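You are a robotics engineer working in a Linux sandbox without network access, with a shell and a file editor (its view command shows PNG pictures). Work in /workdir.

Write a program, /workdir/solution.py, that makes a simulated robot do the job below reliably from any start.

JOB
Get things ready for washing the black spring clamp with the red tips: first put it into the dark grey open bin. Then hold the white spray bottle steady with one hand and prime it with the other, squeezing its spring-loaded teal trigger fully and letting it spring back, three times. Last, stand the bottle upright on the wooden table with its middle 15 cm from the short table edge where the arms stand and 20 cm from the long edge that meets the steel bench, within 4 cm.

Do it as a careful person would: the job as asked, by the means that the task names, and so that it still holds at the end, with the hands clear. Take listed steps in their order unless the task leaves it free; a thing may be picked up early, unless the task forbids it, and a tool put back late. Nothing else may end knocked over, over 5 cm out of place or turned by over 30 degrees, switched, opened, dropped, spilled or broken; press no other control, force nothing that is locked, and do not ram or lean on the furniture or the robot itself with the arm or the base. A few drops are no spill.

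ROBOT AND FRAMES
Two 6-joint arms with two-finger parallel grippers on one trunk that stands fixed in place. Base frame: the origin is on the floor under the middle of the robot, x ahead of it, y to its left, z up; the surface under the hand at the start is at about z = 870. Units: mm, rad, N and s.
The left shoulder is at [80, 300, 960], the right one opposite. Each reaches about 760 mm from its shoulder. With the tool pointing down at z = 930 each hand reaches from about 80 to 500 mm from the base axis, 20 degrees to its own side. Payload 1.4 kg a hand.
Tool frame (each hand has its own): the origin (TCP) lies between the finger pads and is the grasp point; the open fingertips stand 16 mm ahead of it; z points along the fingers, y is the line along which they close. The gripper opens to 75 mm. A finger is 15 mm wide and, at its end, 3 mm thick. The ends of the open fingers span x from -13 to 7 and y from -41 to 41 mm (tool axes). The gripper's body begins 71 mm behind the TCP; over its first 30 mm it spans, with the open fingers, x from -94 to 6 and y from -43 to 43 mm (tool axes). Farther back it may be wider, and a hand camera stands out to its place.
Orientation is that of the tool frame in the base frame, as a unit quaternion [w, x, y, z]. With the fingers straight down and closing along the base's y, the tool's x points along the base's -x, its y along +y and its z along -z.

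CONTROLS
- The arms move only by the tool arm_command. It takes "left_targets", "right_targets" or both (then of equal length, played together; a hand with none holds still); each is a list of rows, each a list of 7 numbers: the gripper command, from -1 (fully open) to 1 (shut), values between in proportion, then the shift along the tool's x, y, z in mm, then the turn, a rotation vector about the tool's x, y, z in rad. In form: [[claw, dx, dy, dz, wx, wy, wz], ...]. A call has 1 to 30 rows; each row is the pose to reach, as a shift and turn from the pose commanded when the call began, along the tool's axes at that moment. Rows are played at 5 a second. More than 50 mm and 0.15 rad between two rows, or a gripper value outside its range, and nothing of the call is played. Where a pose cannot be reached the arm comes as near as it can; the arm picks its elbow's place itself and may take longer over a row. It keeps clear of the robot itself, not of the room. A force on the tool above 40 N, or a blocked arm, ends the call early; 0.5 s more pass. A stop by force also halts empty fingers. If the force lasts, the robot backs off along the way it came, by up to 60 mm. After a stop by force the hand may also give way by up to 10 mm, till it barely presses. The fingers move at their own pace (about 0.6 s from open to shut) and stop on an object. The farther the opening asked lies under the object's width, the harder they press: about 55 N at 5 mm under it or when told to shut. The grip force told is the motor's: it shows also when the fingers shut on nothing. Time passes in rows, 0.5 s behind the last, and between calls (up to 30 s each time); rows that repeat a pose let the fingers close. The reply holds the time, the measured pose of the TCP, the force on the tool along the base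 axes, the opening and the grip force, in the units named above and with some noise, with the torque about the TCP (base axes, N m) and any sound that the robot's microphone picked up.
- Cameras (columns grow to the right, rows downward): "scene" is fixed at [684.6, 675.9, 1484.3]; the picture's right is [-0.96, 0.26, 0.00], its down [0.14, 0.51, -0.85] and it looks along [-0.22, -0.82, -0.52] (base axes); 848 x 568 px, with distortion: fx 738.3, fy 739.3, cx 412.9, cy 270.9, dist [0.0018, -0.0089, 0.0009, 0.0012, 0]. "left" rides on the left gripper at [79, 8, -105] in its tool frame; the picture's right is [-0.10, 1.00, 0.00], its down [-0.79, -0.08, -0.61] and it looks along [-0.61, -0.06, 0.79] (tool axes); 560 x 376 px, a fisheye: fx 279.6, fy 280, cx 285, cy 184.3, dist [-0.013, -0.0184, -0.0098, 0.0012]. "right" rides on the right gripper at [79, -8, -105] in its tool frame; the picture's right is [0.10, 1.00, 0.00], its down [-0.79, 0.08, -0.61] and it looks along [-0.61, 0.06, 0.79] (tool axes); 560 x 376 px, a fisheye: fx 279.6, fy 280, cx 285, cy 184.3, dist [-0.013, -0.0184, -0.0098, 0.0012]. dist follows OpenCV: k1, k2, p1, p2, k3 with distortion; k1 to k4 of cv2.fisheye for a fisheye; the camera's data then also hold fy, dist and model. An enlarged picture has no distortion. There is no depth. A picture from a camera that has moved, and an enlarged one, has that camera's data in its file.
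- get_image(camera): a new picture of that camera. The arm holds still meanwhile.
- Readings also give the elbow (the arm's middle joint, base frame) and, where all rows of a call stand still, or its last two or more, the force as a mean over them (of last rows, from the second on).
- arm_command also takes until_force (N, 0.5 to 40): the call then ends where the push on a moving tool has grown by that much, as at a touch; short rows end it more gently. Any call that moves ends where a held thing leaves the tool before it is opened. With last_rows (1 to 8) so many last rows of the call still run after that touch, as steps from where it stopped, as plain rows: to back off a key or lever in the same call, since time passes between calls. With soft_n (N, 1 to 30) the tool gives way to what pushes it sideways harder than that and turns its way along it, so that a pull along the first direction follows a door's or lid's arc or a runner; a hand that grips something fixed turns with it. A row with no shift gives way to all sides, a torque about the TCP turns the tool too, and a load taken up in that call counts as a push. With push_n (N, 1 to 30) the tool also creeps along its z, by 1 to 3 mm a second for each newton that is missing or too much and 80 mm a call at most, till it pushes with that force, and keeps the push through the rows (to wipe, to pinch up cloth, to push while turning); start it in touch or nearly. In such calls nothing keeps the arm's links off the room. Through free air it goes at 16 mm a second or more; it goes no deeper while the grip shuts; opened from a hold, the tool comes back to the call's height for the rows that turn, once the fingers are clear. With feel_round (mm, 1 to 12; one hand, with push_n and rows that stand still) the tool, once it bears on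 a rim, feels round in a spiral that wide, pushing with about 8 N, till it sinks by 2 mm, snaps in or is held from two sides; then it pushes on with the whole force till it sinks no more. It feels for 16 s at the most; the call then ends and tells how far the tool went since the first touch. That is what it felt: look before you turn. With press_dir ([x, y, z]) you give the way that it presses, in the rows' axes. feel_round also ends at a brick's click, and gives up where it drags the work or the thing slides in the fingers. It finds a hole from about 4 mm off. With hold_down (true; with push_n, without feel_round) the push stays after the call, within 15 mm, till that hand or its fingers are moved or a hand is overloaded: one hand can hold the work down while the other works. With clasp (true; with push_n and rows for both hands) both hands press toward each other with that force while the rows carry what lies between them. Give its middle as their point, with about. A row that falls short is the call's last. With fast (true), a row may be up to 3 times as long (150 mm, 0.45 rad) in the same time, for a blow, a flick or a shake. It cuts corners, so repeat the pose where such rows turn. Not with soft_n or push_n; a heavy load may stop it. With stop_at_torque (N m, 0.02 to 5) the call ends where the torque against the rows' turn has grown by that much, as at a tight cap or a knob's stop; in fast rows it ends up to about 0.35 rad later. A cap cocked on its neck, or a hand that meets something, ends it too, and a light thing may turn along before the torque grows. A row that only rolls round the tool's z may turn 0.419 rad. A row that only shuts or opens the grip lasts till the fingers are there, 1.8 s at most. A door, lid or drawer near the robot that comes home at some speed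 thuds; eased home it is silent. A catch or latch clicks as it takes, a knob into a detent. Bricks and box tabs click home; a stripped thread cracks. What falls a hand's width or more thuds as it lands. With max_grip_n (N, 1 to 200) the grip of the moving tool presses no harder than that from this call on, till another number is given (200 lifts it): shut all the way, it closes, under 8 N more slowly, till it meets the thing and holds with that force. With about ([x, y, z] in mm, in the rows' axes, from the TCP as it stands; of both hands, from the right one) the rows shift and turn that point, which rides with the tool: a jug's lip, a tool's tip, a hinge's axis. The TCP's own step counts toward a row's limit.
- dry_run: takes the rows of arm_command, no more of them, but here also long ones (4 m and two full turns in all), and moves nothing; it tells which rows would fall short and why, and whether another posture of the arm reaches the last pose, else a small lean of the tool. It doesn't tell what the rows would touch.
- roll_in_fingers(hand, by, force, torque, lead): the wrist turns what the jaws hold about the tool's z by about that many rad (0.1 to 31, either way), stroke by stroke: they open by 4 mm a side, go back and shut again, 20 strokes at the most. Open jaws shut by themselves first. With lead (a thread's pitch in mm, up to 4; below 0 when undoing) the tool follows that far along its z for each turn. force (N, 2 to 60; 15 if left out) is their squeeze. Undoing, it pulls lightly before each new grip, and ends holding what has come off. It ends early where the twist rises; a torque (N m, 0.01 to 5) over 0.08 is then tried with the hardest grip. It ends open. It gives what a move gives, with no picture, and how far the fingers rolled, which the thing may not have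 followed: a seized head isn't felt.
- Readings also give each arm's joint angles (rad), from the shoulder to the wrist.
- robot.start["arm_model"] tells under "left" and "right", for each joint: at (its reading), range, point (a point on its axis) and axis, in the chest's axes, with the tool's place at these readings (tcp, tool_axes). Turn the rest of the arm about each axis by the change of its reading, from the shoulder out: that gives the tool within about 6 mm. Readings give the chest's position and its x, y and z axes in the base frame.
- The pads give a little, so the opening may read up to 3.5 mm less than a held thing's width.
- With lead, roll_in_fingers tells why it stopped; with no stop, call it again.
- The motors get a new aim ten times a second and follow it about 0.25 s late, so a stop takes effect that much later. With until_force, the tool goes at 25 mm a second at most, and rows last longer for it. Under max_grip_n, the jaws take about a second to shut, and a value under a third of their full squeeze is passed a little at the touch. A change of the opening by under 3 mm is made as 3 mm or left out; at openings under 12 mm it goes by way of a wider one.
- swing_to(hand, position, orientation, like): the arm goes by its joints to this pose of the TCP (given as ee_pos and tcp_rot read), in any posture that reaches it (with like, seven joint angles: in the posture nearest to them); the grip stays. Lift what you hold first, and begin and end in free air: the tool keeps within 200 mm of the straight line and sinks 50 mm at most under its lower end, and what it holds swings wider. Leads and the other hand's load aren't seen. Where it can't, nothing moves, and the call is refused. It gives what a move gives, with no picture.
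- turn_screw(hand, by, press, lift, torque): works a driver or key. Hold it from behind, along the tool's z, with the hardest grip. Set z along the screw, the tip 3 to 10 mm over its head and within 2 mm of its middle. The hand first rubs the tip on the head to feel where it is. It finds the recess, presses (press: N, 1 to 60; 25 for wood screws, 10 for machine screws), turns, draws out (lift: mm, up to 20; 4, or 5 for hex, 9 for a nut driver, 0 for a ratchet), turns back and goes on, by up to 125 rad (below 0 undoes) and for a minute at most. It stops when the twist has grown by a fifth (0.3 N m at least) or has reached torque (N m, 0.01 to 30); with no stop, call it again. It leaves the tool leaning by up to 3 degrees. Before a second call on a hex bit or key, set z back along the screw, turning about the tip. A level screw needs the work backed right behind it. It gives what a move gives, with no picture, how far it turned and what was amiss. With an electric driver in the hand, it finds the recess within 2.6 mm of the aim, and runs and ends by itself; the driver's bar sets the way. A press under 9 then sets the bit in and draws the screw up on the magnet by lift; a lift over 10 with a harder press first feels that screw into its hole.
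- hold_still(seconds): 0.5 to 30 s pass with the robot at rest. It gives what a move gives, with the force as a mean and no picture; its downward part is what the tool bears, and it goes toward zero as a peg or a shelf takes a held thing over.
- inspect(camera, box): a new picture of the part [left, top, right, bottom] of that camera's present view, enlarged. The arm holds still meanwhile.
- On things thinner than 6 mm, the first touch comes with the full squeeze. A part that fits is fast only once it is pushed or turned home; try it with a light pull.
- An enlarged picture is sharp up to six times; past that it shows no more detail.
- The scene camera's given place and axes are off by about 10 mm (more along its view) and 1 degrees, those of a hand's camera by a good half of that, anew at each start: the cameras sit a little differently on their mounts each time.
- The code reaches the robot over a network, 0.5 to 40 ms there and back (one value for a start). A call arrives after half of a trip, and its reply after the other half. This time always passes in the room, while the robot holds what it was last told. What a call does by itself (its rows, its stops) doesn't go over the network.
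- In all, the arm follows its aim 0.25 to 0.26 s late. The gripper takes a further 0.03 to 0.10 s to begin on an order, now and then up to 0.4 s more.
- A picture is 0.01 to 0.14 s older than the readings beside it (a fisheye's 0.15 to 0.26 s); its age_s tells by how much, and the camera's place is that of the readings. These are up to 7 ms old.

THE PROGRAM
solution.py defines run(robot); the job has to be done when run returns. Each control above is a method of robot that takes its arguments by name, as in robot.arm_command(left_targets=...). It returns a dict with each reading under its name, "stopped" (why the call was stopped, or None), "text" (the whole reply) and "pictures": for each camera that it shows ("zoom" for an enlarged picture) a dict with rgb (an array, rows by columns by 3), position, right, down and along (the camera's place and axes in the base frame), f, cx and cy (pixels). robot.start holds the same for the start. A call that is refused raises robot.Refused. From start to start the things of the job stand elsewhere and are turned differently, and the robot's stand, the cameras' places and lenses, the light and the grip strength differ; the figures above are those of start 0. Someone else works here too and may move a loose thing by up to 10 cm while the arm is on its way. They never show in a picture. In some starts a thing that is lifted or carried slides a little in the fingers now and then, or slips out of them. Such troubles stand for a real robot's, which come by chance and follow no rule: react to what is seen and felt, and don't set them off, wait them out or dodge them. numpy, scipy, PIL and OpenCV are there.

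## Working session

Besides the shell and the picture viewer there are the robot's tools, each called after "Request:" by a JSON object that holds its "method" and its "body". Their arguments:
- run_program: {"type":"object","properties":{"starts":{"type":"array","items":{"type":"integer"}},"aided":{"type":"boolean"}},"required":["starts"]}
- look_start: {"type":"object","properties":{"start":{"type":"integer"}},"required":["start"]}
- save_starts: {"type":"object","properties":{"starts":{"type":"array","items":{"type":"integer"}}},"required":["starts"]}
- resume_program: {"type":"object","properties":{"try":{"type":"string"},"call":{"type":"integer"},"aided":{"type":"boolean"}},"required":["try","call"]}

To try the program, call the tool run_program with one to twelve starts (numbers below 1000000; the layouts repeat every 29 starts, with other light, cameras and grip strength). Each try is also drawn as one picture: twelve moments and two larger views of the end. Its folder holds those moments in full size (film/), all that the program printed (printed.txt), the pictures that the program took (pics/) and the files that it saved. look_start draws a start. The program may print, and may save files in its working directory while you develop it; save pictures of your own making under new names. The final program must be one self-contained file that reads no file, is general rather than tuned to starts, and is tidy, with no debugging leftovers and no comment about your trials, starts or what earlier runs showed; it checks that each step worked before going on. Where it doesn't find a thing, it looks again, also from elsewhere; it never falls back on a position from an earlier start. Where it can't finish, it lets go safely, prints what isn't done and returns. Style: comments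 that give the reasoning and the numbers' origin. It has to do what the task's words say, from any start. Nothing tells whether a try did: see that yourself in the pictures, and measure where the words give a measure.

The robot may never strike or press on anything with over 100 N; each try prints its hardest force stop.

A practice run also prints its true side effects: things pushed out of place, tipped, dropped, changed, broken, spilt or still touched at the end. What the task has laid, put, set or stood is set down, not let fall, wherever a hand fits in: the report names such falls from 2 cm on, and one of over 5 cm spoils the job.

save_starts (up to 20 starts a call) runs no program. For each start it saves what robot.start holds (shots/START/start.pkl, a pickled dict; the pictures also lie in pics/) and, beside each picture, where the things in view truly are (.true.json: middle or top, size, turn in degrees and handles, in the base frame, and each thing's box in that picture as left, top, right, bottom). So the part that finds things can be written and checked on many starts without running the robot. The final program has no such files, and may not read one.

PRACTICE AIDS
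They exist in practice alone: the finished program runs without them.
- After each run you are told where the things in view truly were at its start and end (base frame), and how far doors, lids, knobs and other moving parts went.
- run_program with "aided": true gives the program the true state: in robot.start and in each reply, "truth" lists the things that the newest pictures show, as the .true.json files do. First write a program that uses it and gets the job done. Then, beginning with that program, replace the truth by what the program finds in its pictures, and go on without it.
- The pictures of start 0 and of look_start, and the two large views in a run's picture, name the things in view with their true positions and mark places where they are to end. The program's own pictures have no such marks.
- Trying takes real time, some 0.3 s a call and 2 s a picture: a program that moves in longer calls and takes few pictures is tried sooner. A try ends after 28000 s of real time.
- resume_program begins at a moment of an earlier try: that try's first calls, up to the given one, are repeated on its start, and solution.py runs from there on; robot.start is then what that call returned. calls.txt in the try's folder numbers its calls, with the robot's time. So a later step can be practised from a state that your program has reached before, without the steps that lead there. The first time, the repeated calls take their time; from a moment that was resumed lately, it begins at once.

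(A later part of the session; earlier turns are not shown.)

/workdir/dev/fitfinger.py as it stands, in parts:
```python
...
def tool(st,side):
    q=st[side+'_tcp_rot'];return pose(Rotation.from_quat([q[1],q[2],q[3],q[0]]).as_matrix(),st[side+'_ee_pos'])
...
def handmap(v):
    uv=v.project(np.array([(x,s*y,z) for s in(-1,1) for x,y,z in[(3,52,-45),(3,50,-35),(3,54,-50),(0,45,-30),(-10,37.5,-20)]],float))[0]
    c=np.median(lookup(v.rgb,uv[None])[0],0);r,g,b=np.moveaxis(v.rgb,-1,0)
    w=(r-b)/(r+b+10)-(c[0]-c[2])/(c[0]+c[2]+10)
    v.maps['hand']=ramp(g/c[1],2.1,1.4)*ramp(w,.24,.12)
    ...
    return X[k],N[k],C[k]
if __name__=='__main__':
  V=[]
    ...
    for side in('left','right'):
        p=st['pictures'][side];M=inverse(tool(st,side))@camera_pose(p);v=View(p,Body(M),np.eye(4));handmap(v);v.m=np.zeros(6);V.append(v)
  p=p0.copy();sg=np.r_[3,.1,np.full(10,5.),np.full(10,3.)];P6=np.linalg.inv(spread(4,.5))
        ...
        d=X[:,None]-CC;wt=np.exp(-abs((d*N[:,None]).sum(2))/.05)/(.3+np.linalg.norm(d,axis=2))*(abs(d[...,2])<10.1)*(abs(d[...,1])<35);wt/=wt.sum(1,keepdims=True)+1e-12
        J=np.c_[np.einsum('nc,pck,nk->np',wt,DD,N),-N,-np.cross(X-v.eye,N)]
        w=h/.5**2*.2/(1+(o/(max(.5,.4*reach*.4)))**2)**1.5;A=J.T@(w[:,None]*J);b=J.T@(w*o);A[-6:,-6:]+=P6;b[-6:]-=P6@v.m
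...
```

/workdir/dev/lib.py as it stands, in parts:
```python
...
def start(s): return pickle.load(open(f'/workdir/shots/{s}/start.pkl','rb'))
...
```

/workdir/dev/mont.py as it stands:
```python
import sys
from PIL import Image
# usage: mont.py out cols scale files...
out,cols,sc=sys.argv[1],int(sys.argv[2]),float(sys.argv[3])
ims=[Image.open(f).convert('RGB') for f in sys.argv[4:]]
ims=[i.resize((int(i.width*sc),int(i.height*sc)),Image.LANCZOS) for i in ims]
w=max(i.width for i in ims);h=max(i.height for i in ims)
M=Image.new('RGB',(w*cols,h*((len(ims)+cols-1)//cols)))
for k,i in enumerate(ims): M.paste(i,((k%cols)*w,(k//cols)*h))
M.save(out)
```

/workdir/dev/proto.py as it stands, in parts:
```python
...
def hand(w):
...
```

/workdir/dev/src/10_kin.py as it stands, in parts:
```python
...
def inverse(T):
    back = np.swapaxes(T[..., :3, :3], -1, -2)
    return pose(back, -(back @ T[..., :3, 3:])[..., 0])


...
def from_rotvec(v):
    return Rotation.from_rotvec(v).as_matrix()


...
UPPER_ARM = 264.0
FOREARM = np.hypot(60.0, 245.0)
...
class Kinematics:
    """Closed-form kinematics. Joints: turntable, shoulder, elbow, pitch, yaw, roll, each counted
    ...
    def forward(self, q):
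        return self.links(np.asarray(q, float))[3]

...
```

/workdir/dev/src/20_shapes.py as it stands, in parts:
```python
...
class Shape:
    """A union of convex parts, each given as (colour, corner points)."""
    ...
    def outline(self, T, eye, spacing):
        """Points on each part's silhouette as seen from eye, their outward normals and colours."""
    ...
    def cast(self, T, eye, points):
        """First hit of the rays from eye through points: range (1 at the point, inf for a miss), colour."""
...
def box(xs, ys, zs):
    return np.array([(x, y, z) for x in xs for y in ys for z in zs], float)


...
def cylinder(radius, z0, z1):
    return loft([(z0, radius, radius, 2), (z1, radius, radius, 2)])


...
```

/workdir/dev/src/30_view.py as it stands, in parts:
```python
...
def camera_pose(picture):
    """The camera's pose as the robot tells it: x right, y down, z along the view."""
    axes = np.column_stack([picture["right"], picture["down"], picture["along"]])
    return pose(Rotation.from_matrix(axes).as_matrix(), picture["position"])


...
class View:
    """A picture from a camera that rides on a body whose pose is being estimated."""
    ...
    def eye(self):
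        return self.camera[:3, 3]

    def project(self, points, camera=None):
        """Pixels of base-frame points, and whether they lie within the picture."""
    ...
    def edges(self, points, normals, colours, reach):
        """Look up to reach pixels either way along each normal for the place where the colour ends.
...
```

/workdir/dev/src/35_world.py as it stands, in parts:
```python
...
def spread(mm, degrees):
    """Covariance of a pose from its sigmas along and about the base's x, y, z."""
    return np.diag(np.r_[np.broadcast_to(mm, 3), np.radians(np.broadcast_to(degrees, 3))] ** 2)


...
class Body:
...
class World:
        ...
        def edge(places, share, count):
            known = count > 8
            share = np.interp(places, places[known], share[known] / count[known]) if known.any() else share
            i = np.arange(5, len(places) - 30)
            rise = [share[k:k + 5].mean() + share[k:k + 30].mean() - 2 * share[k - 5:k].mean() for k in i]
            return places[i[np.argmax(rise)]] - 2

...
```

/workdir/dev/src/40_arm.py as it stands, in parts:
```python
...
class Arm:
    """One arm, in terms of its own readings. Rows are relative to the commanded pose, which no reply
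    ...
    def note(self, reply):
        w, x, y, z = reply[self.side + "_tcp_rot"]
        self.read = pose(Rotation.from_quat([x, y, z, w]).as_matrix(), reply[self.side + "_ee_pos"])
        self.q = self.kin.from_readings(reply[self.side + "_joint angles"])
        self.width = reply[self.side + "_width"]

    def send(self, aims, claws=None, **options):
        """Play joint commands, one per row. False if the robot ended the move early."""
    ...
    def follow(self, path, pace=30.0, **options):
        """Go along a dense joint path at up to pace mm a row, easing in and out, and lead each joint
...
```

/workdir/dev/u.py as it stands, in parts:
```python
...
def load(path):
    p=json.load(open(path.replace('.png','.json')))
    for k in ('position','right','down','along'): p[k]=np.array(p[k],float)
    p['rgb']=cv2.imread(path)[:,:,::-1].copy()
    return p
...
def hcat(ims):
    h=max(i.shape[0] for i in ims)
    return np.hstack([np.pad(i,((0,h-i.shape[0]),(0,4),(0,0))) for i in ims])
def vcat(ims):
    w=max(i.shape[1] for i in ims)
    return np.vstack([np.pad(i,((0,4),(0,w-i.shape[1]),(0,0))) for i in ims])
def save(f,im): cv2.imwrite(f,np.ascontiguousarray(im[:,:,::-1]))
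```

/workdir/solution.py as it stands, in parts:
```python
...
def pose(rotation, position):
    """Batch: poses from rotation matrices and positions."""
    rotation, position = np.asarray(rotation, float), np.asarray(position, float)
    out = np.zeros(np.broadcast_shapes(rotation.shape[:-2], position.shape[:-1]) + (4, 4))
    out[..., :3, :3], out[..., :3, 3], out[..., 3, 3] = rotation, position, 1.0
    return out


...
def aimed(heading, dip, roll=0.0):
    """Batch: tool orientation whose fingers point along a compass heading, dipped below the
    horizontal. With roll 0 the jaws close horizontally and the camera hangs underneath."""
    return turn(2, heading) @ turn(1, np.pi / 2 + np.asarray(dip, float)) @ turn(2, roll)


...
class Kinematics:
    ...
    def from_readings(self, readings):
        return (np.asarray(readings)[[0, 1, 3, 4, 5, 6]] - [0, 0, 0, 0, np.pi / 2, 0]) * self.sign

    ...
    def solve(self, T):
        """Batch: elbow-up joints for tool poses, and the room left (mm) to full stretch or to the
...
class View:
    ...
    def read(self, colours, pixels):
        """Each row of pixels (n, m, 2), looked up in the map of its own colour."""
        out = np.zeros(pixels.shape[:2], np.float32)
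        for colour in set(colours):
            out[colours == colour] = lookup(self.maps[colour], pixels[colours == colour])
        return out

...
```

View /tmp/m.png

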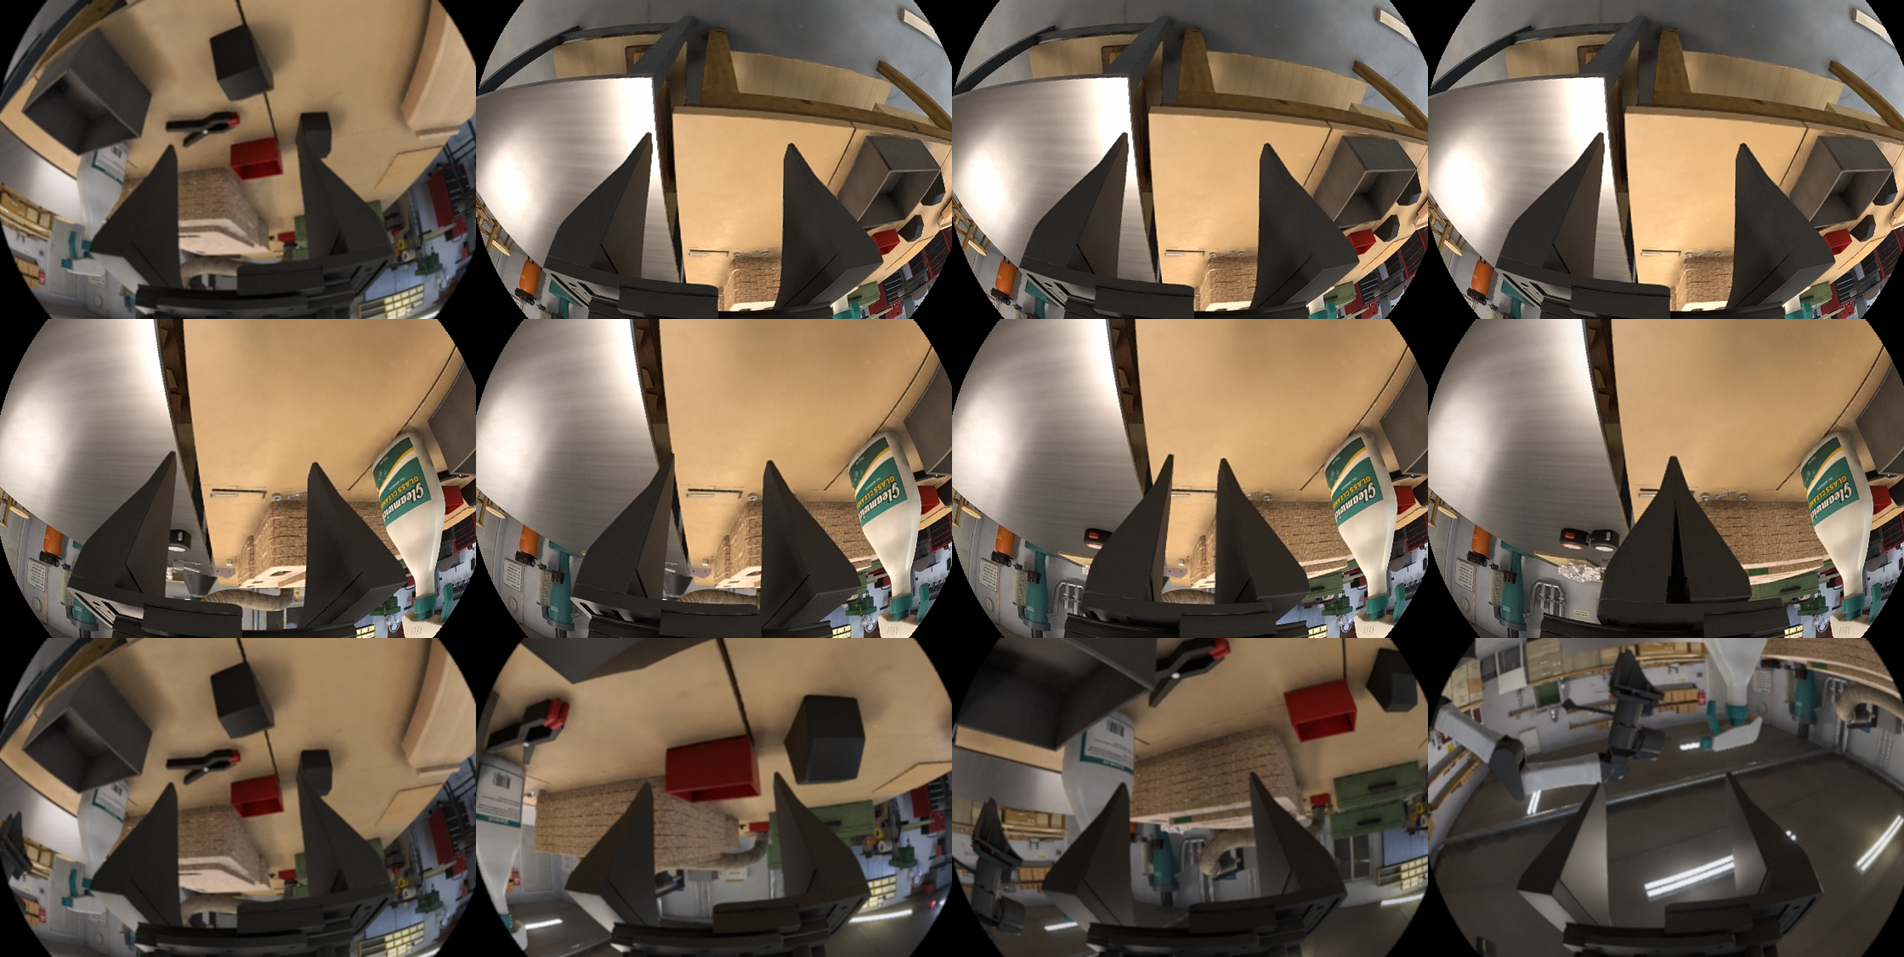

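```bash
cd /workdir; python - <<'E'
p='/workdir/dev/src/40_arm.py';s=open(p).read()
s=s.replace('''        self.q = self.kin.from_readings(reply[self.side + "_joint angles"])
''','''        self.q = self.kin.solve(self.read)[0]  # steadier than the joints' own readings
''')
open(p,'w').write(s)
E
cat > /tmp/e2.py <<'E'
import pickle
def run(robot):
    rng=np.random.default_rng(1);data=[]
    L,R=Arm(robot,'left'),Arm(robot,'right')
    for a,T in((L,pose(aimed(-.1,.7),[640,270,1010])),(R,pose(aimed(0,.3),[600,-330,1100]))):
        for U in (pose(aimed(0,1.4),[390,T[1,3],1000]),T):
            q,room=a.kin.solve(U);print(room);a.follow(a.q+np.linspace(0,1,60)[1:,None]*(q-a.q))
        for k in range(70):
            n=[1,4][k//35];used=rng.random(6)<.45
            aim=np.where(used,q+np.radians(rng.uniform(-1.3,1.3,6))*[1,1.3,1,1,1,1],a.aim);a0,q0=a.aim.copy(),a.q.copy()
            a.send(a0+np.r_[np.linspace(0,1,n+1)[1:],1,1][:,None]*(aim-a0));data.append((a.side,n,a0,q0,aim,a.q.copy()))
    pickle.dump(data,open('data.pkl','wb'))
E
cat dev/src/[0-9]*.py /tmp/e2.py > solution.py; python -c "import solution"
```

```text
(no output)
```

Request:
{"method": "run_program", "body": {"starts": [10,3]}}

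```text
start 10: the program ran to its end; ended at 215 s after 144 calls; force stops 0; side effects: none; picture: runs/010_start10/film.png
truly, at the start (base frame, mm): spring clamp middle [684.0, 140.0, 879.0], turned 7.0 degrees; parts bin middle [525.0, 12.0, 910.0], turned 92.0 degrees; spray bottle middle [668.0, -70.0, 1005.0], turned 0.0 degrees; spray bottle trigger middle [631.0, -70.0, 1095.0], turned to -0.0 degrees (shut 0.0, open 20.0); work table middle [2000.0, 190.0, 435.0], turned 0.0 degrees; hold-down block middle [569.0, 236.0, 900.0], turned 10.0 degrees; hold-down block middle [750.0, 316.0, 900.0], turned 170.0 degrees; routing jig middle [570.0, 605.0, 895.0], turned -2.0 degrees; parts tub middle [795.0, 206.0, 895.0], turned 3.0 degrees; hex key middle [819.0, -286.0, 872.0], turned 0.0 degrees; wood screw middle [825.0, -310.0, 873.0], turned 4.0 degrees; hex nut middle [820.0, -220.0, 874.0], turned 20.0 degrees; wood screw middle [812.0, -185.0, 873.0], turned 30.0 degrees; hex nut middle [817.0, -150.0, 874.0], turned 0.0 degrees
truly, at the end (base frame, mm): spring clamp middle [684.0, 140.0, 879.0], turned 7.0 degrees; parts bin middle [525.0, 12.0, 910.0], turned 92.0 degrees; spray bottle middle [668.0, -70.0, 1005.0], turned 0.0 degrees; spray bottle trigger middle [631.0, -70.0, 1095.0], turned to -0.0 degrees (shut 0.0, open 20.0); work table middle [2000.0, 190.0, 435.0], turned 0.0 degrees; hold-down block middle [569.0, 236.0, 900.0], turned 10.0 degrees; hold-down block middle [750.0, 316.0, 900.0], turned 170.0 degrees; parts tub middle [795.0, 206.0, 895.0], turned 3.0 degrees; hex key middle [819.0, -286.0, 872.0], turned 0.0 degrees; wood screw middle [825.0, -310.0, 873.0], turned 4.0 degrees; hex nut middle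 [820.0, -220.0, 874.0], turned 20.0 degrees; wood screw middle [812.0, -185.0, 873.0], turned 30.0 degrees; hex nut middle [817.0, -150.0, 874.0], turned 0.0 degrees; routing jig middle [570.0, 605.0, 895.0], turned -2.0 degrees
truly, parts that move: spray bottle trigger turns from 0 (shut) to 20 (open) degrees: -0 at the start, -0 to -0 on the way, -0 at the end
30.2824949723797
45.70830148116312
30.2824949723797
120.13932348755037

start 3: the program ran to its end; ended at 211 s after 144 calls; force stops 0; side effects: none; picture: runs/010_start3/film.png
truly, at the start (base frame, mm): spring clamp middle [691.0, 270.0, 879.0], turned 80.0 degrees; parts bin middle [563.0, 101.0, 910.0], turned -136.0 degrees; spray bottle middle [668.0, -120.0, 1005.0], turned 0.0 degrees; spray bottle trigger middle [631.0, -120.0, 1095.0], turned to -0.0 degrees (shut 0.0, open 20.0); work table middle [2000.0, 140.0, 435.0], turned 0.0 degrees; hold-down block middle [560.0, 275.0, 900.0], turned 10.0 degrees; routing jig middle [570.0, 555.0, 895.0], turned -2.0 degrees; hold-down block middle [750.0, 360.0, 900.0], turned 170.0 degrees; parts tub middle [795.0, 250.0, 895.0], turned 3.0 degrees; hex key middle [819.0, -336.0, 872.0], turned 0.0 degrees; wood screw middle [812.0, -235.0, 873.0], turned 30.0 degrees; hex nut middle [820.0, -270.0, 874.0], turned 20.0 degrees; hex nut middle [817.0, -200.0, 874.0], turned 0.0 degrees; wood screw middle [825.0, -360.0, 873.0], turned 4.0 degrees
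truly, at the end (base frame, mm): spring clamp middle [691.0, 270.0, 879.0], turned 80.0 degrees; parts bin middle [563.0, 101.0, 910.0], turned -136.0 degrees; spray bottle middle [668.0, -120.0, 1005.0], turned 0.0 degrees; spray bottle trigger middle [631.0, -120.0, 1095.0], turned to -0.0 degrees (shut 0.0, open 20.0); work table middle [2000.0, 140.0, 435.0], turned 0.0 degrees; hold-down block middle [560.0, 275.0, 900.0], turned 10.0 degrees; hold-down block middle [750.0, 360.0, 900.0], turned 170.0 degrees; parts tub middle [795.0, 250.0, 895.0], turned 3.0 degrees; hex key middle [819.0, -336.0, 872.0], turned 0.0 degrees; hex nut middle [820.0, -270.0, 874.0], turned 20.0 degrees; wood screw middle [812.0, -235.0, 873.0], turned 30.0 degrees; wood screw middle [825.0, -360.0, 873.0], turned 4.0 degrees; routing jig middle [570.0, 555.0, 895.0], turned -2.0 degrees; hex nut middle [817.0, -200.0, 874.0], turned 0.0 degrees; serving board middle [960.0, -103.0, 984.0], turned -1.0 degrees; serving board middle [958.0, -101.0, 966.0], turned -1.0 degrees
truly, parts that move: spray bottle trigger turns from 0 (shut) to 20 (open) degrees: -0 at the start, -0 to -0 on the way, -0 at the end
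30.211469293091636
45.77913288381217
30.211469293091636
120.16477566291547
```

```bash
cd /workdir; cat > /tmp/a.py <<'E'
import pickle,numpy as np,cv2
rows=[]
for run in('010_start10','010_start3'):
  D=pickle.load(open(f'/workdir/runs/{run}/data.pkl','rb'))
  for side in('left','right'):
    ims=[]
    for j in range(6):
        im=np.full((280,280,3),255,np.uint8);f=lambda x,y:(int(140+x*50),int(140-y*50))
        for g in(-2,-1,0,1,2):cv2.line(im,f(g,-3),f(g,3),(200,)*3);cv2.line(im,f(-3,g),f(3,g),(200,)*3)
        cv2.line(im,f(-3,-3),f(3,3),(200,)*3)
        for s,n,a0,q0,a1,q1 in D:
            if s==side: cv2.circle(im,f(np.degrees(a1-q0)[j],np.degrees(q1-q0)[j]),3,(0,160,0) if a0[j]==a1[j] else (0,0,255) if n==1 else (255,0,0),-1)
        ims.append(np.pad(im,((2,2),(2,2),(0,0))))
    rows.append(np.hstack(ims))
cv2.imwrite('/tmp/m.png',np.vstack(rows))
E
python /tmp/a.py
```

```text
(no output)
```

View /tmp/m.png

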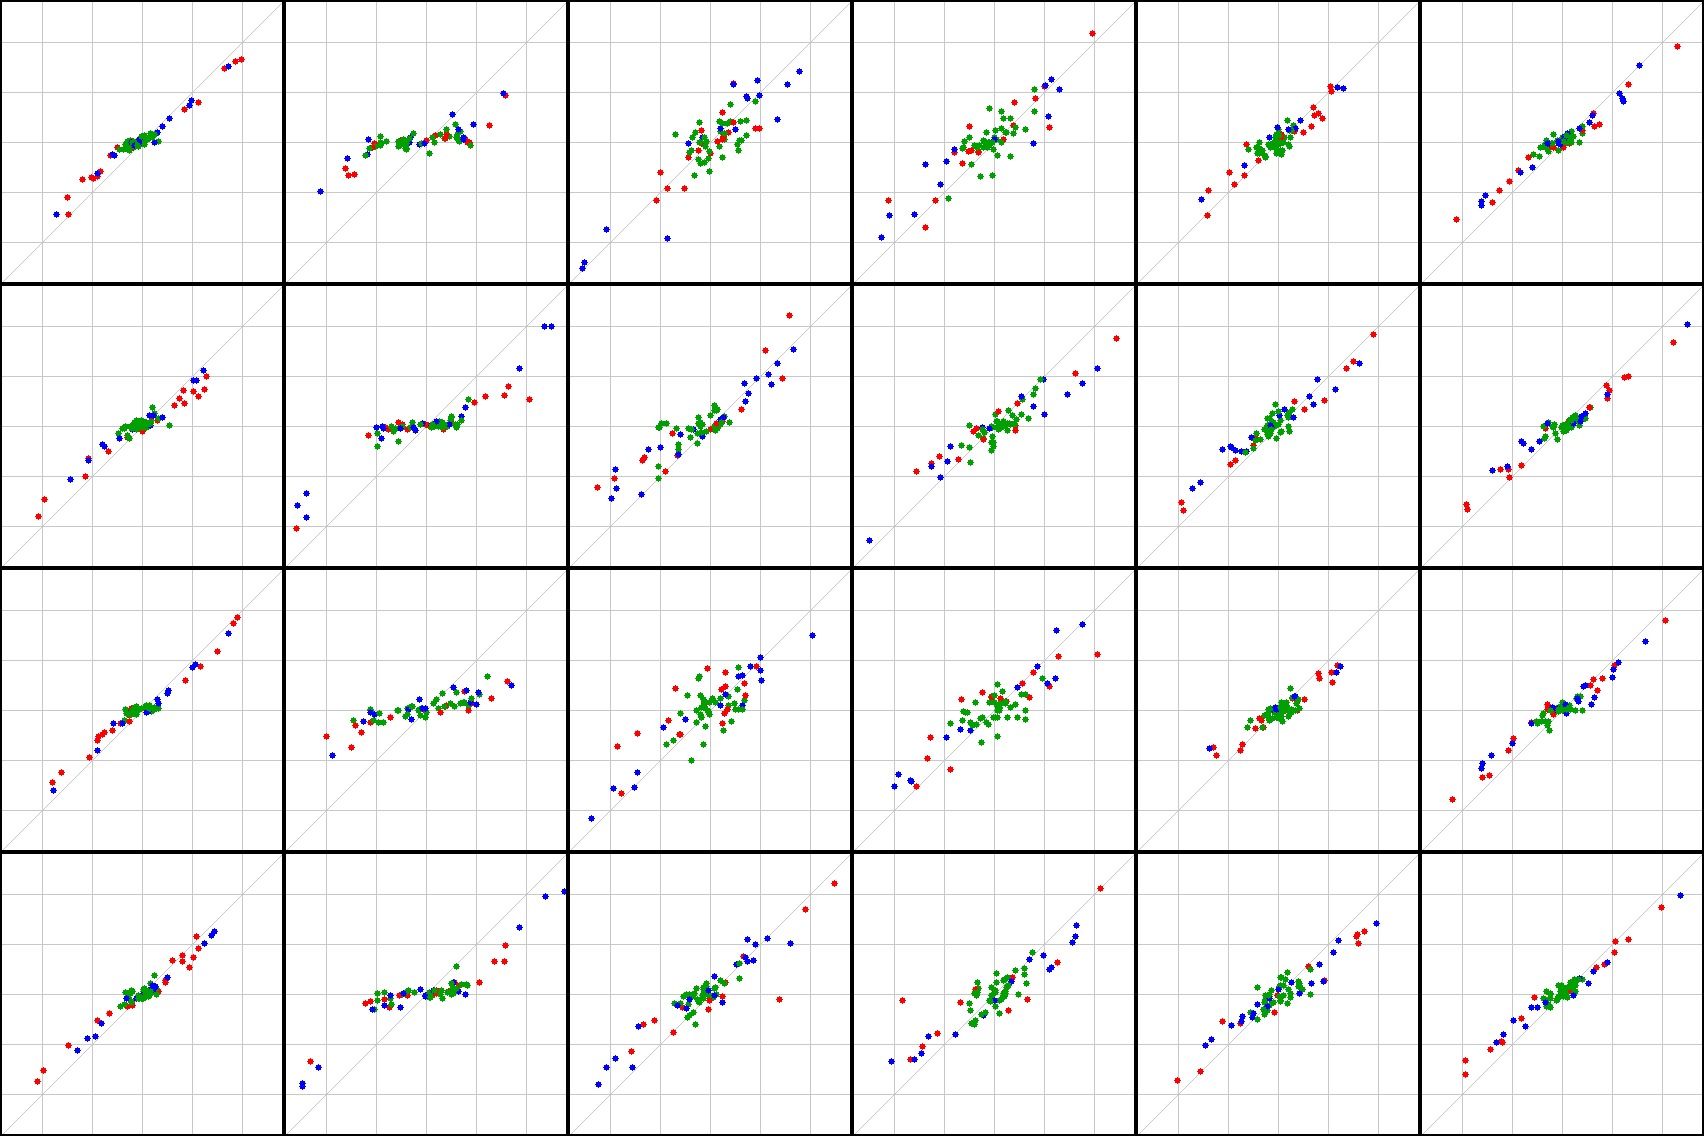

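```bash
cd /workdir; export OMP_NUM_THREADS=1; cat > /tmp/a.py <<'E'
exec(open('/workdir/dev/lib.py').read())
st=start(10)
for run in('010_start10','010_start3'):
  D=pickle.load(open(f'/workdir/runs/{run}/data.pkl','rb'))
  for side in('left','right'):
    K=Kinematics(st,side);d=[x for x in D if x[0]==side];a0,q0,a1,q1=[np.degrees(np.array([x[k] for x in d])) for k in(2,3,4,5)]
    print(run,side,'lag mean',(q1-a1).mean(0),'sd',(q1-a1).std(0))
    X=np.c_[a1[:,1:4],q0[:,1:4],a0[:,1:4]];X=np.c_[X-X.mean(0),np.ones(len(X))];Y=q1[:,1:4];c=np.linalg.lstsq(X,Y,rcond=None)[0];r=Y-X@c
    print(c[:-1].T,'res',r.std(0),'corr',np.corrcoef(r.T)[[0,0,1],[1,2,2]])
    P=K.forward(np.radians(q1))[:,:3,3];c=np.linalg.lstsq(X,P,rcond=None)[0];print('  xyz res',(P-X@c).std(0))
    if side=='left' and run.endswith('10'):
      for i in range(36,52):print(a1[i,1:4]-a1[:,1:4].mean(0),q1[i,1:4]-a1[:,1:4].mean(0))
E
python /tmp/a.py
```

```text
010_start10 left lag mean [ 0.07  0.14 -0.06  0.11  0.02  0.04] sd [0.19 0.62 0.39 0.37 0.2  0.22]
[[ 0.27 -0.07  0.02  0.76  0.09 -0.03 -0.05 -0.07  0.01]
 [ 0.04  1.05 -0.01  0.01  0.39 -0.09 -0.07 -0.3  -0.05]
 [-0.03 -0.08  0.85  0.03 -0.13  0.16  0.03  0.24  0.15]] res [0.17 0.3  0.3 ] corr [-0.27  0.39 -0.8 ]
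  xyz res [0.64 5.44 2.07]
[-0.31  0.14  0.58] [0.19 0.02 0.67]
[-0.31 -0.83  0.58] [ 0.18 -1.9   1.34]
[-0.31 -0.56  0.54] [ 0.12 -1.46  1.19]
[-0.31 -0.56 -1.06] [ 0.1  -0.64 -0.72]
[-1.08 -0.43  0.07] [-0.16 -0.36 -0.74]
[-1.08 -0.43  0.07] [-0.22 -0.36 -0.13]
[-0.53  0.62  0.07] [-0.13  0.57  0.34]
[-0.53  0.15  0.07] [-0.28  0.54 -0.36]
[-0.53  1.27  0.07] [-0.12  1.46 -0.08]
[-0.53  1.27  0.07] [-0.12  1.46 -0.08]
[-0.53 -1.05  0.07] [-0.24 -0.96  0.2 ]
[ 1.31 -1.05  0.07] [ 0.73 -1.04  0.09]
[ 1.31 -1.05  1.24] [ 1.08 -1.64  1.34]
[-0.49 -1.05 -0.74] [ 0.76 -1.62 -0.12]
[-1.35 -1.05 -0.74] [-0.23 -1.78 -0.26]
[-1.35 -1.05 -0.74] [-0.36 -1.65 -0.16]
010_start10 right lag mean [ 0.02 -0.01  0.2  -0.12  0.1  -0.04] sd [0.22 0.55 0.38 0.34 0.23 0.23]
[[ 0.54 -0.07 -0.03  0.5  -0.12  0.04 -0.09  0.12 -0.06]
 [ 0.08  0.7   0.08 -0.1   0.56 -0.   -0.04 -0.29 -0.04]
 [-0.02 -0.1   0.66  0.02 -0.08  0.26  0.02  0.06  0.06]] res [0.25 0.23 0.19] corr [-0.34 -0.02 -0.21]
  xyz res [1.01 5.27 2.39]
010_start3 left lag mean [ 0.04  0.09  0.06  0.01 -0.07  0.04] sd [0.19 0.65 0.44 0.38 0.22 0.23]
[[ 0.27 -0.09 -0.02  0.75 -0.   -0.01 -0.01  0.05  0.  ]
 [ 0.01  0.9   0.12 -0.07  0.3  -0.36 -0.03 -0.14  0.3 ]
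 [ 0.   -0.1   0.76  0.2   0.04  0.54 -0.04  0.03 -0.3 ]] res [0.14 0.3  0.25] corr [-0.46  0.42 -0.77]
  xyz res [0.65 5.37 1.66]
010_start3 right lag mean [-0.    0.    0.09 -0.02 -0.06  0.05] sd [0.19 0.53 0.33 0.38 0.28 0.21]
[[ 0.56 -0.07 -0.03  0.49 -0.24 -0.05 -0.11  0.16  0.05]
 [ 0.06  0.74  0.06 -0.02  0.47 -0.12 -0.03 -0.19  0.03]
 [-0.1  -0.05  0.71 -0.07 -0.38  0.28  0.16  0.37  0.03]] res [0.23 0.21 0.23] corr [-0.36  0.07 -0.36]
  xyz res [0.9  4.98 2.14]
```

```bash
cd /workdir; export OMP_NUM_THREADS=1
cat > /tmp/a.py <<'E'
exec(open('/workdir/dev/fitfinger.py').read().split("if __name__")[0])
ZS=np.array([16,13,4,-6,-20,-32,-44,-54,-64.])
p0=np.r_[6.5,6.5,  3,-5,-13,-21,-36,-55,-80,-94,-94,  3.5,4.3,5.5,7.5,12,16,21,25,27]
def parts(p,w=75):
    hi=np.interp(ZS,[-56,16],[p[1],p[0]]);lo=p[2:11];t=p[11:];r=.07*np.maximum(0,2-ZS)
    ring=lambda i,s:[(hi[i],s*(w/2+r[i]),ZS[i]),(hi[i],s*(w/2+t[i]),ZS[i]),(lo[i],s*(w/2+r[i]),ZS[i]),(lo[i],s*(w/2+r[i]+3),ZS[i])]
    return [('hand',np.array(ring(i,s)+ring(i+1,s))) for s in(-1,1) for i in range(8)]
def cont(sh,v):
    X,N,C=sh.outline(np.eye(4),v.eye,1.5)
    k=np.isinf(sh.cast(np.eye(4),v.eye,X+1.2*N)[0])&(X[:,2]>-60)&((X[:,0]>-10)|(X[:,2]>-30))
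    return X[k],N[k],C[k]
G=[]
for s in range(40):
    st=start(s)
    for side in('left','right'):
        p=st['pictures'][side];M=inverse(tool(st,side))@camera_pose(p);v=View(p,Body(M),np.eye(4));handmap(v);v.w=75;G.append([v])
for s in(10,9):
    D=pickle.load(open(f'/workdir/runs/009_start{s}/data.pkl','rb'))[2]
    for tag,side,p,T,q,w,_,_ in D:
        if tag[0]=='w':
            v=View(p,G[2*s+1][0].carrier,np.eye(4));v.w=round(w,1);v.maps['hand']=v.maps['dark'];G[2*s+1].append(v);print(tag,w,(inverse(T)@camera_pose(p))[:3,3])
for g in G:g[0].m=np.zeros(6)
p=p0.copy();sg=np.r_[3,3,np.full(9,4.),np.full(9,3.)];P6=np.linalg.inv(spread((5,3.5,5),.5))
for it,reach in enumerate([22,18,14,10,8,6,5,4,4,3,3,3,3,3]):
    S={}
    for w in {v.w for g in G for v in g}:
        pa=parts(p,w);S[w]=(Shape(pa),np.array([c for _,c in pa]).reshape(-1,3),(np.array([[b[1]-a[1] for a,b in zip(pa,parts(p+.01*e,w))] for e in np.eye(len(p))])/.01).reshape(len(p),-1,3))
    H=np.diag(1/sg**2);g_=(p0-p)/sg**2;tot=[]
    for g in G:
        A=np.zeros((len(p)+6,)*2);b=np.zeros(len(p)+6)
        for v in g:
            sh,CC,DD=S[v.w];X,N,C=cont(sh,v);o,h,px=v.edges(X,N,C,reach)
            d=X[:,None]-CC;wt=np.exp(-abs((d*N[:,None]).sum(2))/.05)/(.3+np.linalg.norm(d,axis=2))*(abs(d[...,2])<14.1)*(np.sign(X[:,None,1])==np.sign(CC[:,1]));wt/=wt.sum(1,keepdims=True)+1e-12
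            J=np.c_[np.einsum('nc,pck,nk->np',wt,DD,N),-N,-np.cross(X-v.eye,N)]
            w=h/.5**2*(.1 if len(g)==1 else .5)/(1+(o/(max(.5,.4*reach*.4)))**2)**1.5;A+=J.T@(w[:,None]*J);b+=J.T@(w*o);tot.append(o[h>0])
        A[-6:,-6:]+=P6;b[-6:]-=P6@g[0].m
        Ai=np.linalg.inv(A[-6:,-6:]);H+=A[:-6,:-6]-A[:-6,-6:]@Ai@A[-6:,:-6];g_+=b[:-6]-A[:-6,-6:]@Ai@b[-6:];g[0].tmp=(Ai,A,b)
    d=np.linalg.solve(H,g_)*(it>2);d[2]=0;p+=d
    for g in G:
        v=g[0];Ai,A,b=v.tmp;c=Ai@(b[-6:]-A[-6:,:-6]@d);v.m+=c;B=v.carrier;B.T=pose(from_rotvec(c[3:])@B.T[:3,:3],B.T[:3,3]+c[:3])
print(np.median(abs(np.hstack(tot))).round(2),abs(d).max().round(2))
print(p[:2],p[2:11],p[11:],sep='\n');m=np.array([g[0].m for g in G]);m[:,3:]*=57.3
for k in(0,1):print('mean',m[k::2].mean(0),'sd',m[k::2].std(0))
print(m[[18,19,20,21]]);ims=[]
for v in G[21][1:]:
    k=2;im=cv2.resize((255*(v.picture['rgb']/255)**.55).astype(np.uint8),None,fx=k,fy=k,interpolation=cv2.INTER_CUBIC)
    X=np.vstack([cont(S[v.w][0],v)[0],[(np.interp(z,[-56,16],[p[1],p[0]]),s*(v.w/2+.07*max(0,2-z)),z) for z in range(-68,17,6) for s in(-1,1)]])
    for uv in v.project(X)[0]:cv2.circle(im,tuple(((uv+.5)*k).astype(int)),1,(255,0,0),-1)
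    ims.append(im[280:,100:1020])
save('/tmp/m.png',vcat([hcat(ims[:2]),hcat(ims[2:])]))
E
python /tmp/a.py
```

```text
w75 75.0 [  78.87   -7.42 -105.06]
w50 49.9 [  79.     -7.35 -105.03]
w25 25.0 [  78.98   -7.36 -105.02]
w0 0.0 [  79.     -7.25 -105.03]
w75 74.9 [  79.15   -7.53 -104.75]
w50 50.2 [  79.15   -7.53 -104.75]
w25 25.1 [  79.09   -7.64 -104.83]
w0 0.0 [  79.09   -7.64 -104.83]
0.15 0.14
[4.17 9.06]
[  3.    -3.16 -13.15 -22.83 -34.87 -46.49 -80.01 -94.   -94.  ]
[ 3.17  4.25  5.38  6.24  9.21 13.57 17.38 20.77 23.82]
mean [-0.97 -0.1  -0.57 -0.09 -0.03  0.02] sd [4.92 2.81 5.22 0.18 0.16 0.15]
mean [ 0.22  0.21 -2.64 -0.05 -0.08  0.02] sd [4.79 2.66 6.35 0.28 0.12 0.15]
[[ 0.7  -4.78 -5.65 -0.03 -0.1   0.26]
 [-4.04 -2.58  5.34  0.48 -0.1   0.08]
 [ 1.37  3.41  2.18 -0.27  0.06 -0.15]
 [-4.83 -1.38 11.19 -0.51  0.34  0.17]]
```

View /tmp/m.png

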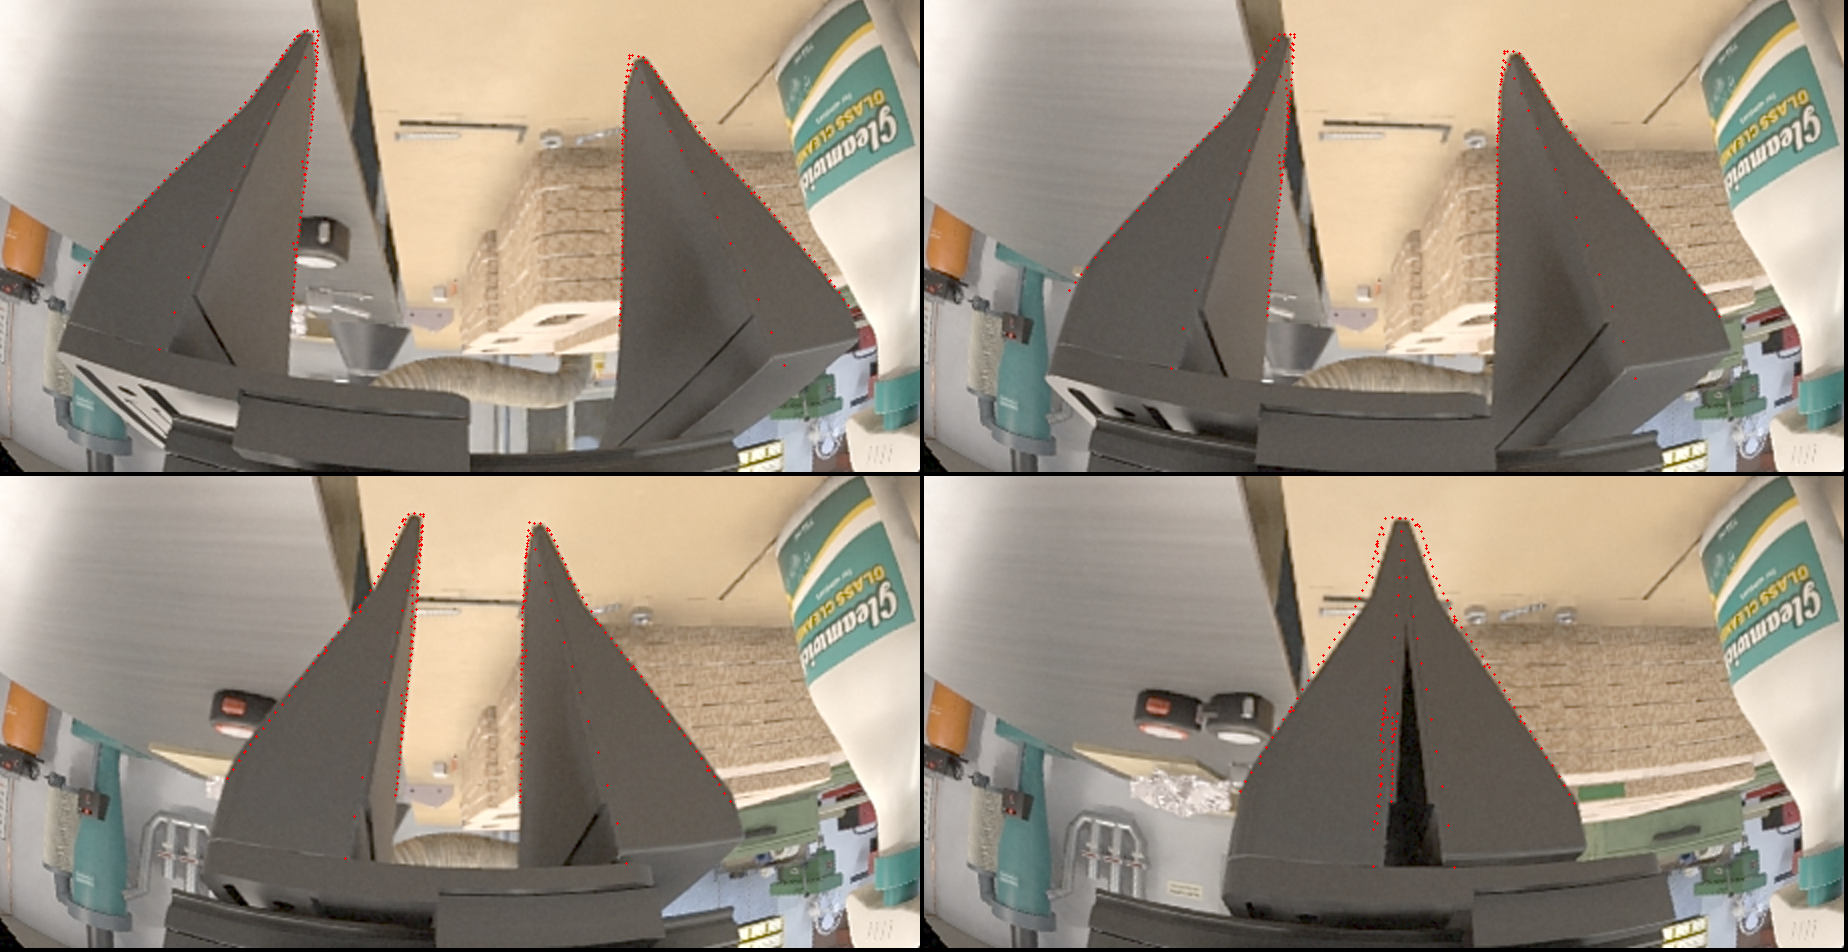

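```bash
cd /workdir; export OMP_NUM_THREADS=1; cat > dev/src/27_hand.py <<'E'


# ---------------------------------------------------------------- the robot's own shape
# Tool frame; from the job's figures and from pictures of the hand.
FULL_OPENING = 75.0
# Sections of one finger: z, the edge on the camera's side (x), the slanting edge (x), and the inner
# and outer face (y beyond half the opening).
FINGER = np.array([(16, 4.2, 2, 0, 3.2), (13, 4.4, -3.2, 0, 4.2), (4, 5, -13.2, 0, 5.4), (-6, 5.7, -22.8, 0.6, 6.2),
                   (-20, 6.6, -35, 1.5, 9.2), (-32, 7.4, -46.5, 2.4, 13.6), (-44, 8.2, -62, 3.2, 17.4),
                   (-54, 8.9, -84, 3.9, 20.8), (-62, 9, -94, 4.5, 23.3), (-72, 9, -94, 4.5, 24.5)])


def finger_parts(width, cuts, blade=None):
    """Both fingers, cut at the given sections into convex parts. blade: thickness of the slanting edge."""
    def section(row, side):
        z, near, far, inner, outer = row
        back = outer if blade is None else inner + blade
        return [(x, side * (width / 2 + y), z) for x, y in ((near, inner), (near, outer), (far, inner), (far, back))]

    return [np.vstack([section(row, side) for row in FINGER[a:b + 1]])
            for side in (-1, 1) for a, b in zip(cuts, cuts[1:])]


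def hand_shape(width, margin, with_camera=True):
    """The hand as convex parts, grown by a margin (mm)."""
    parts = finger_parts(width, (0, 3, 6, 9))
    parts += [box((-94, 8), (-43, 43), (-96, -66)), cylinder(30, -195, -94) + [-44, 0, 0]]
    if with_camera:
        parts += [box((-20, 80), (-10, 10), (-121, -109)), box((68, 104), (-20, 20), (-132, -97))]
    grow = box(*[(-margin, margin)] * 3)
    return Shape([("robot", (points[:, None] + grow).reshape(-1, 3)) for points in parts])


# Upper arm, forearm and wrist link in the frames of Kinematics.links, with about 10 mm to spare.
LINKS = (Shape([("robot", box((-50, 50), (-50, 50), (-70, UPPER_ARM + 50)))]),
         Shape([("robot", box((-95, 50), (-55, 55), (-45, 110))), ("robot", box((-70, 42), (-45, 45), (110, FOREARM + 40)))]),
         Shape([("robot", box((-104, 42), (-45, 45), (-85, 45)))]))
E
python dev/mont.py /tmp/m.png 2 1 $(ls runs/003_start0/pics/*zoom.png runs/004_start0/pics/*zoom.png | head -4) 2>&1 | tail -1; ls runs/003_start0/pics runs/004_start0/pics | grep png | tr '\n' ' '; cat dev/handviews.py
```

```text
000_left.png 000_right.png 000_scene.png 001_zoom.png 002_zoom.png 003_zoom.png 004_zoom.png 005_zoom.png 006_zoom.png 000_left.png 000_right.png 000_scene.png 005_zoom.png 009_zoom.png import sys,glob;sys.path.insert(0,'/workdir/dev')
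from u import *
d=sys.argv[1]
P=[(l.split()[1],np.array(json.loads(l.split(' ',2)[2]))) for l in open(d+'/printed.txt') if l.startswith('POSE')]
Z=sorted(glob.glob(d+'/pics/*zoom.png'))
v=np.r_[np.radians([0.03,-0.6,0.3]),[0.08,-15.72,-0.4]]
def mod(p,v):
    q=dict(p);R=Rot.from_rotvec(v[:3]).as_matrix()
    for k in('right','down','along'):q[k]=R@p[k]
    q['position']=p['position']+v[3:];return q
ims=[]
for (n,T),f in zip(P,Z):
    p=mod(load(f),v)
    p['rgb']=(255*(p['rgb']/255.)**.7).astype(np.uint8)
    if n.startswith('side'): ims.append(rectify(p,T[:3,3],T[:3,2],-T[:3,0],(-230,40),(-130,150),3))
    elif n.startswith('front'): ims.append(rectify(p,T[:3,3]-60*T[:3,2],T[:3,1],-T[:3,0],(-100,100),(-130,150),3))
    else: ims.append(rectify(p,T[:3,3]-20*T[:3,0],T[:3,2],T[:3,1],(-230,40),(-90,90),3))
save('/tmp/m.png',hcat(ims) if len(ims)<3 else vcat([hcat(ims[:2]),hcat(ims[2:])]))
```

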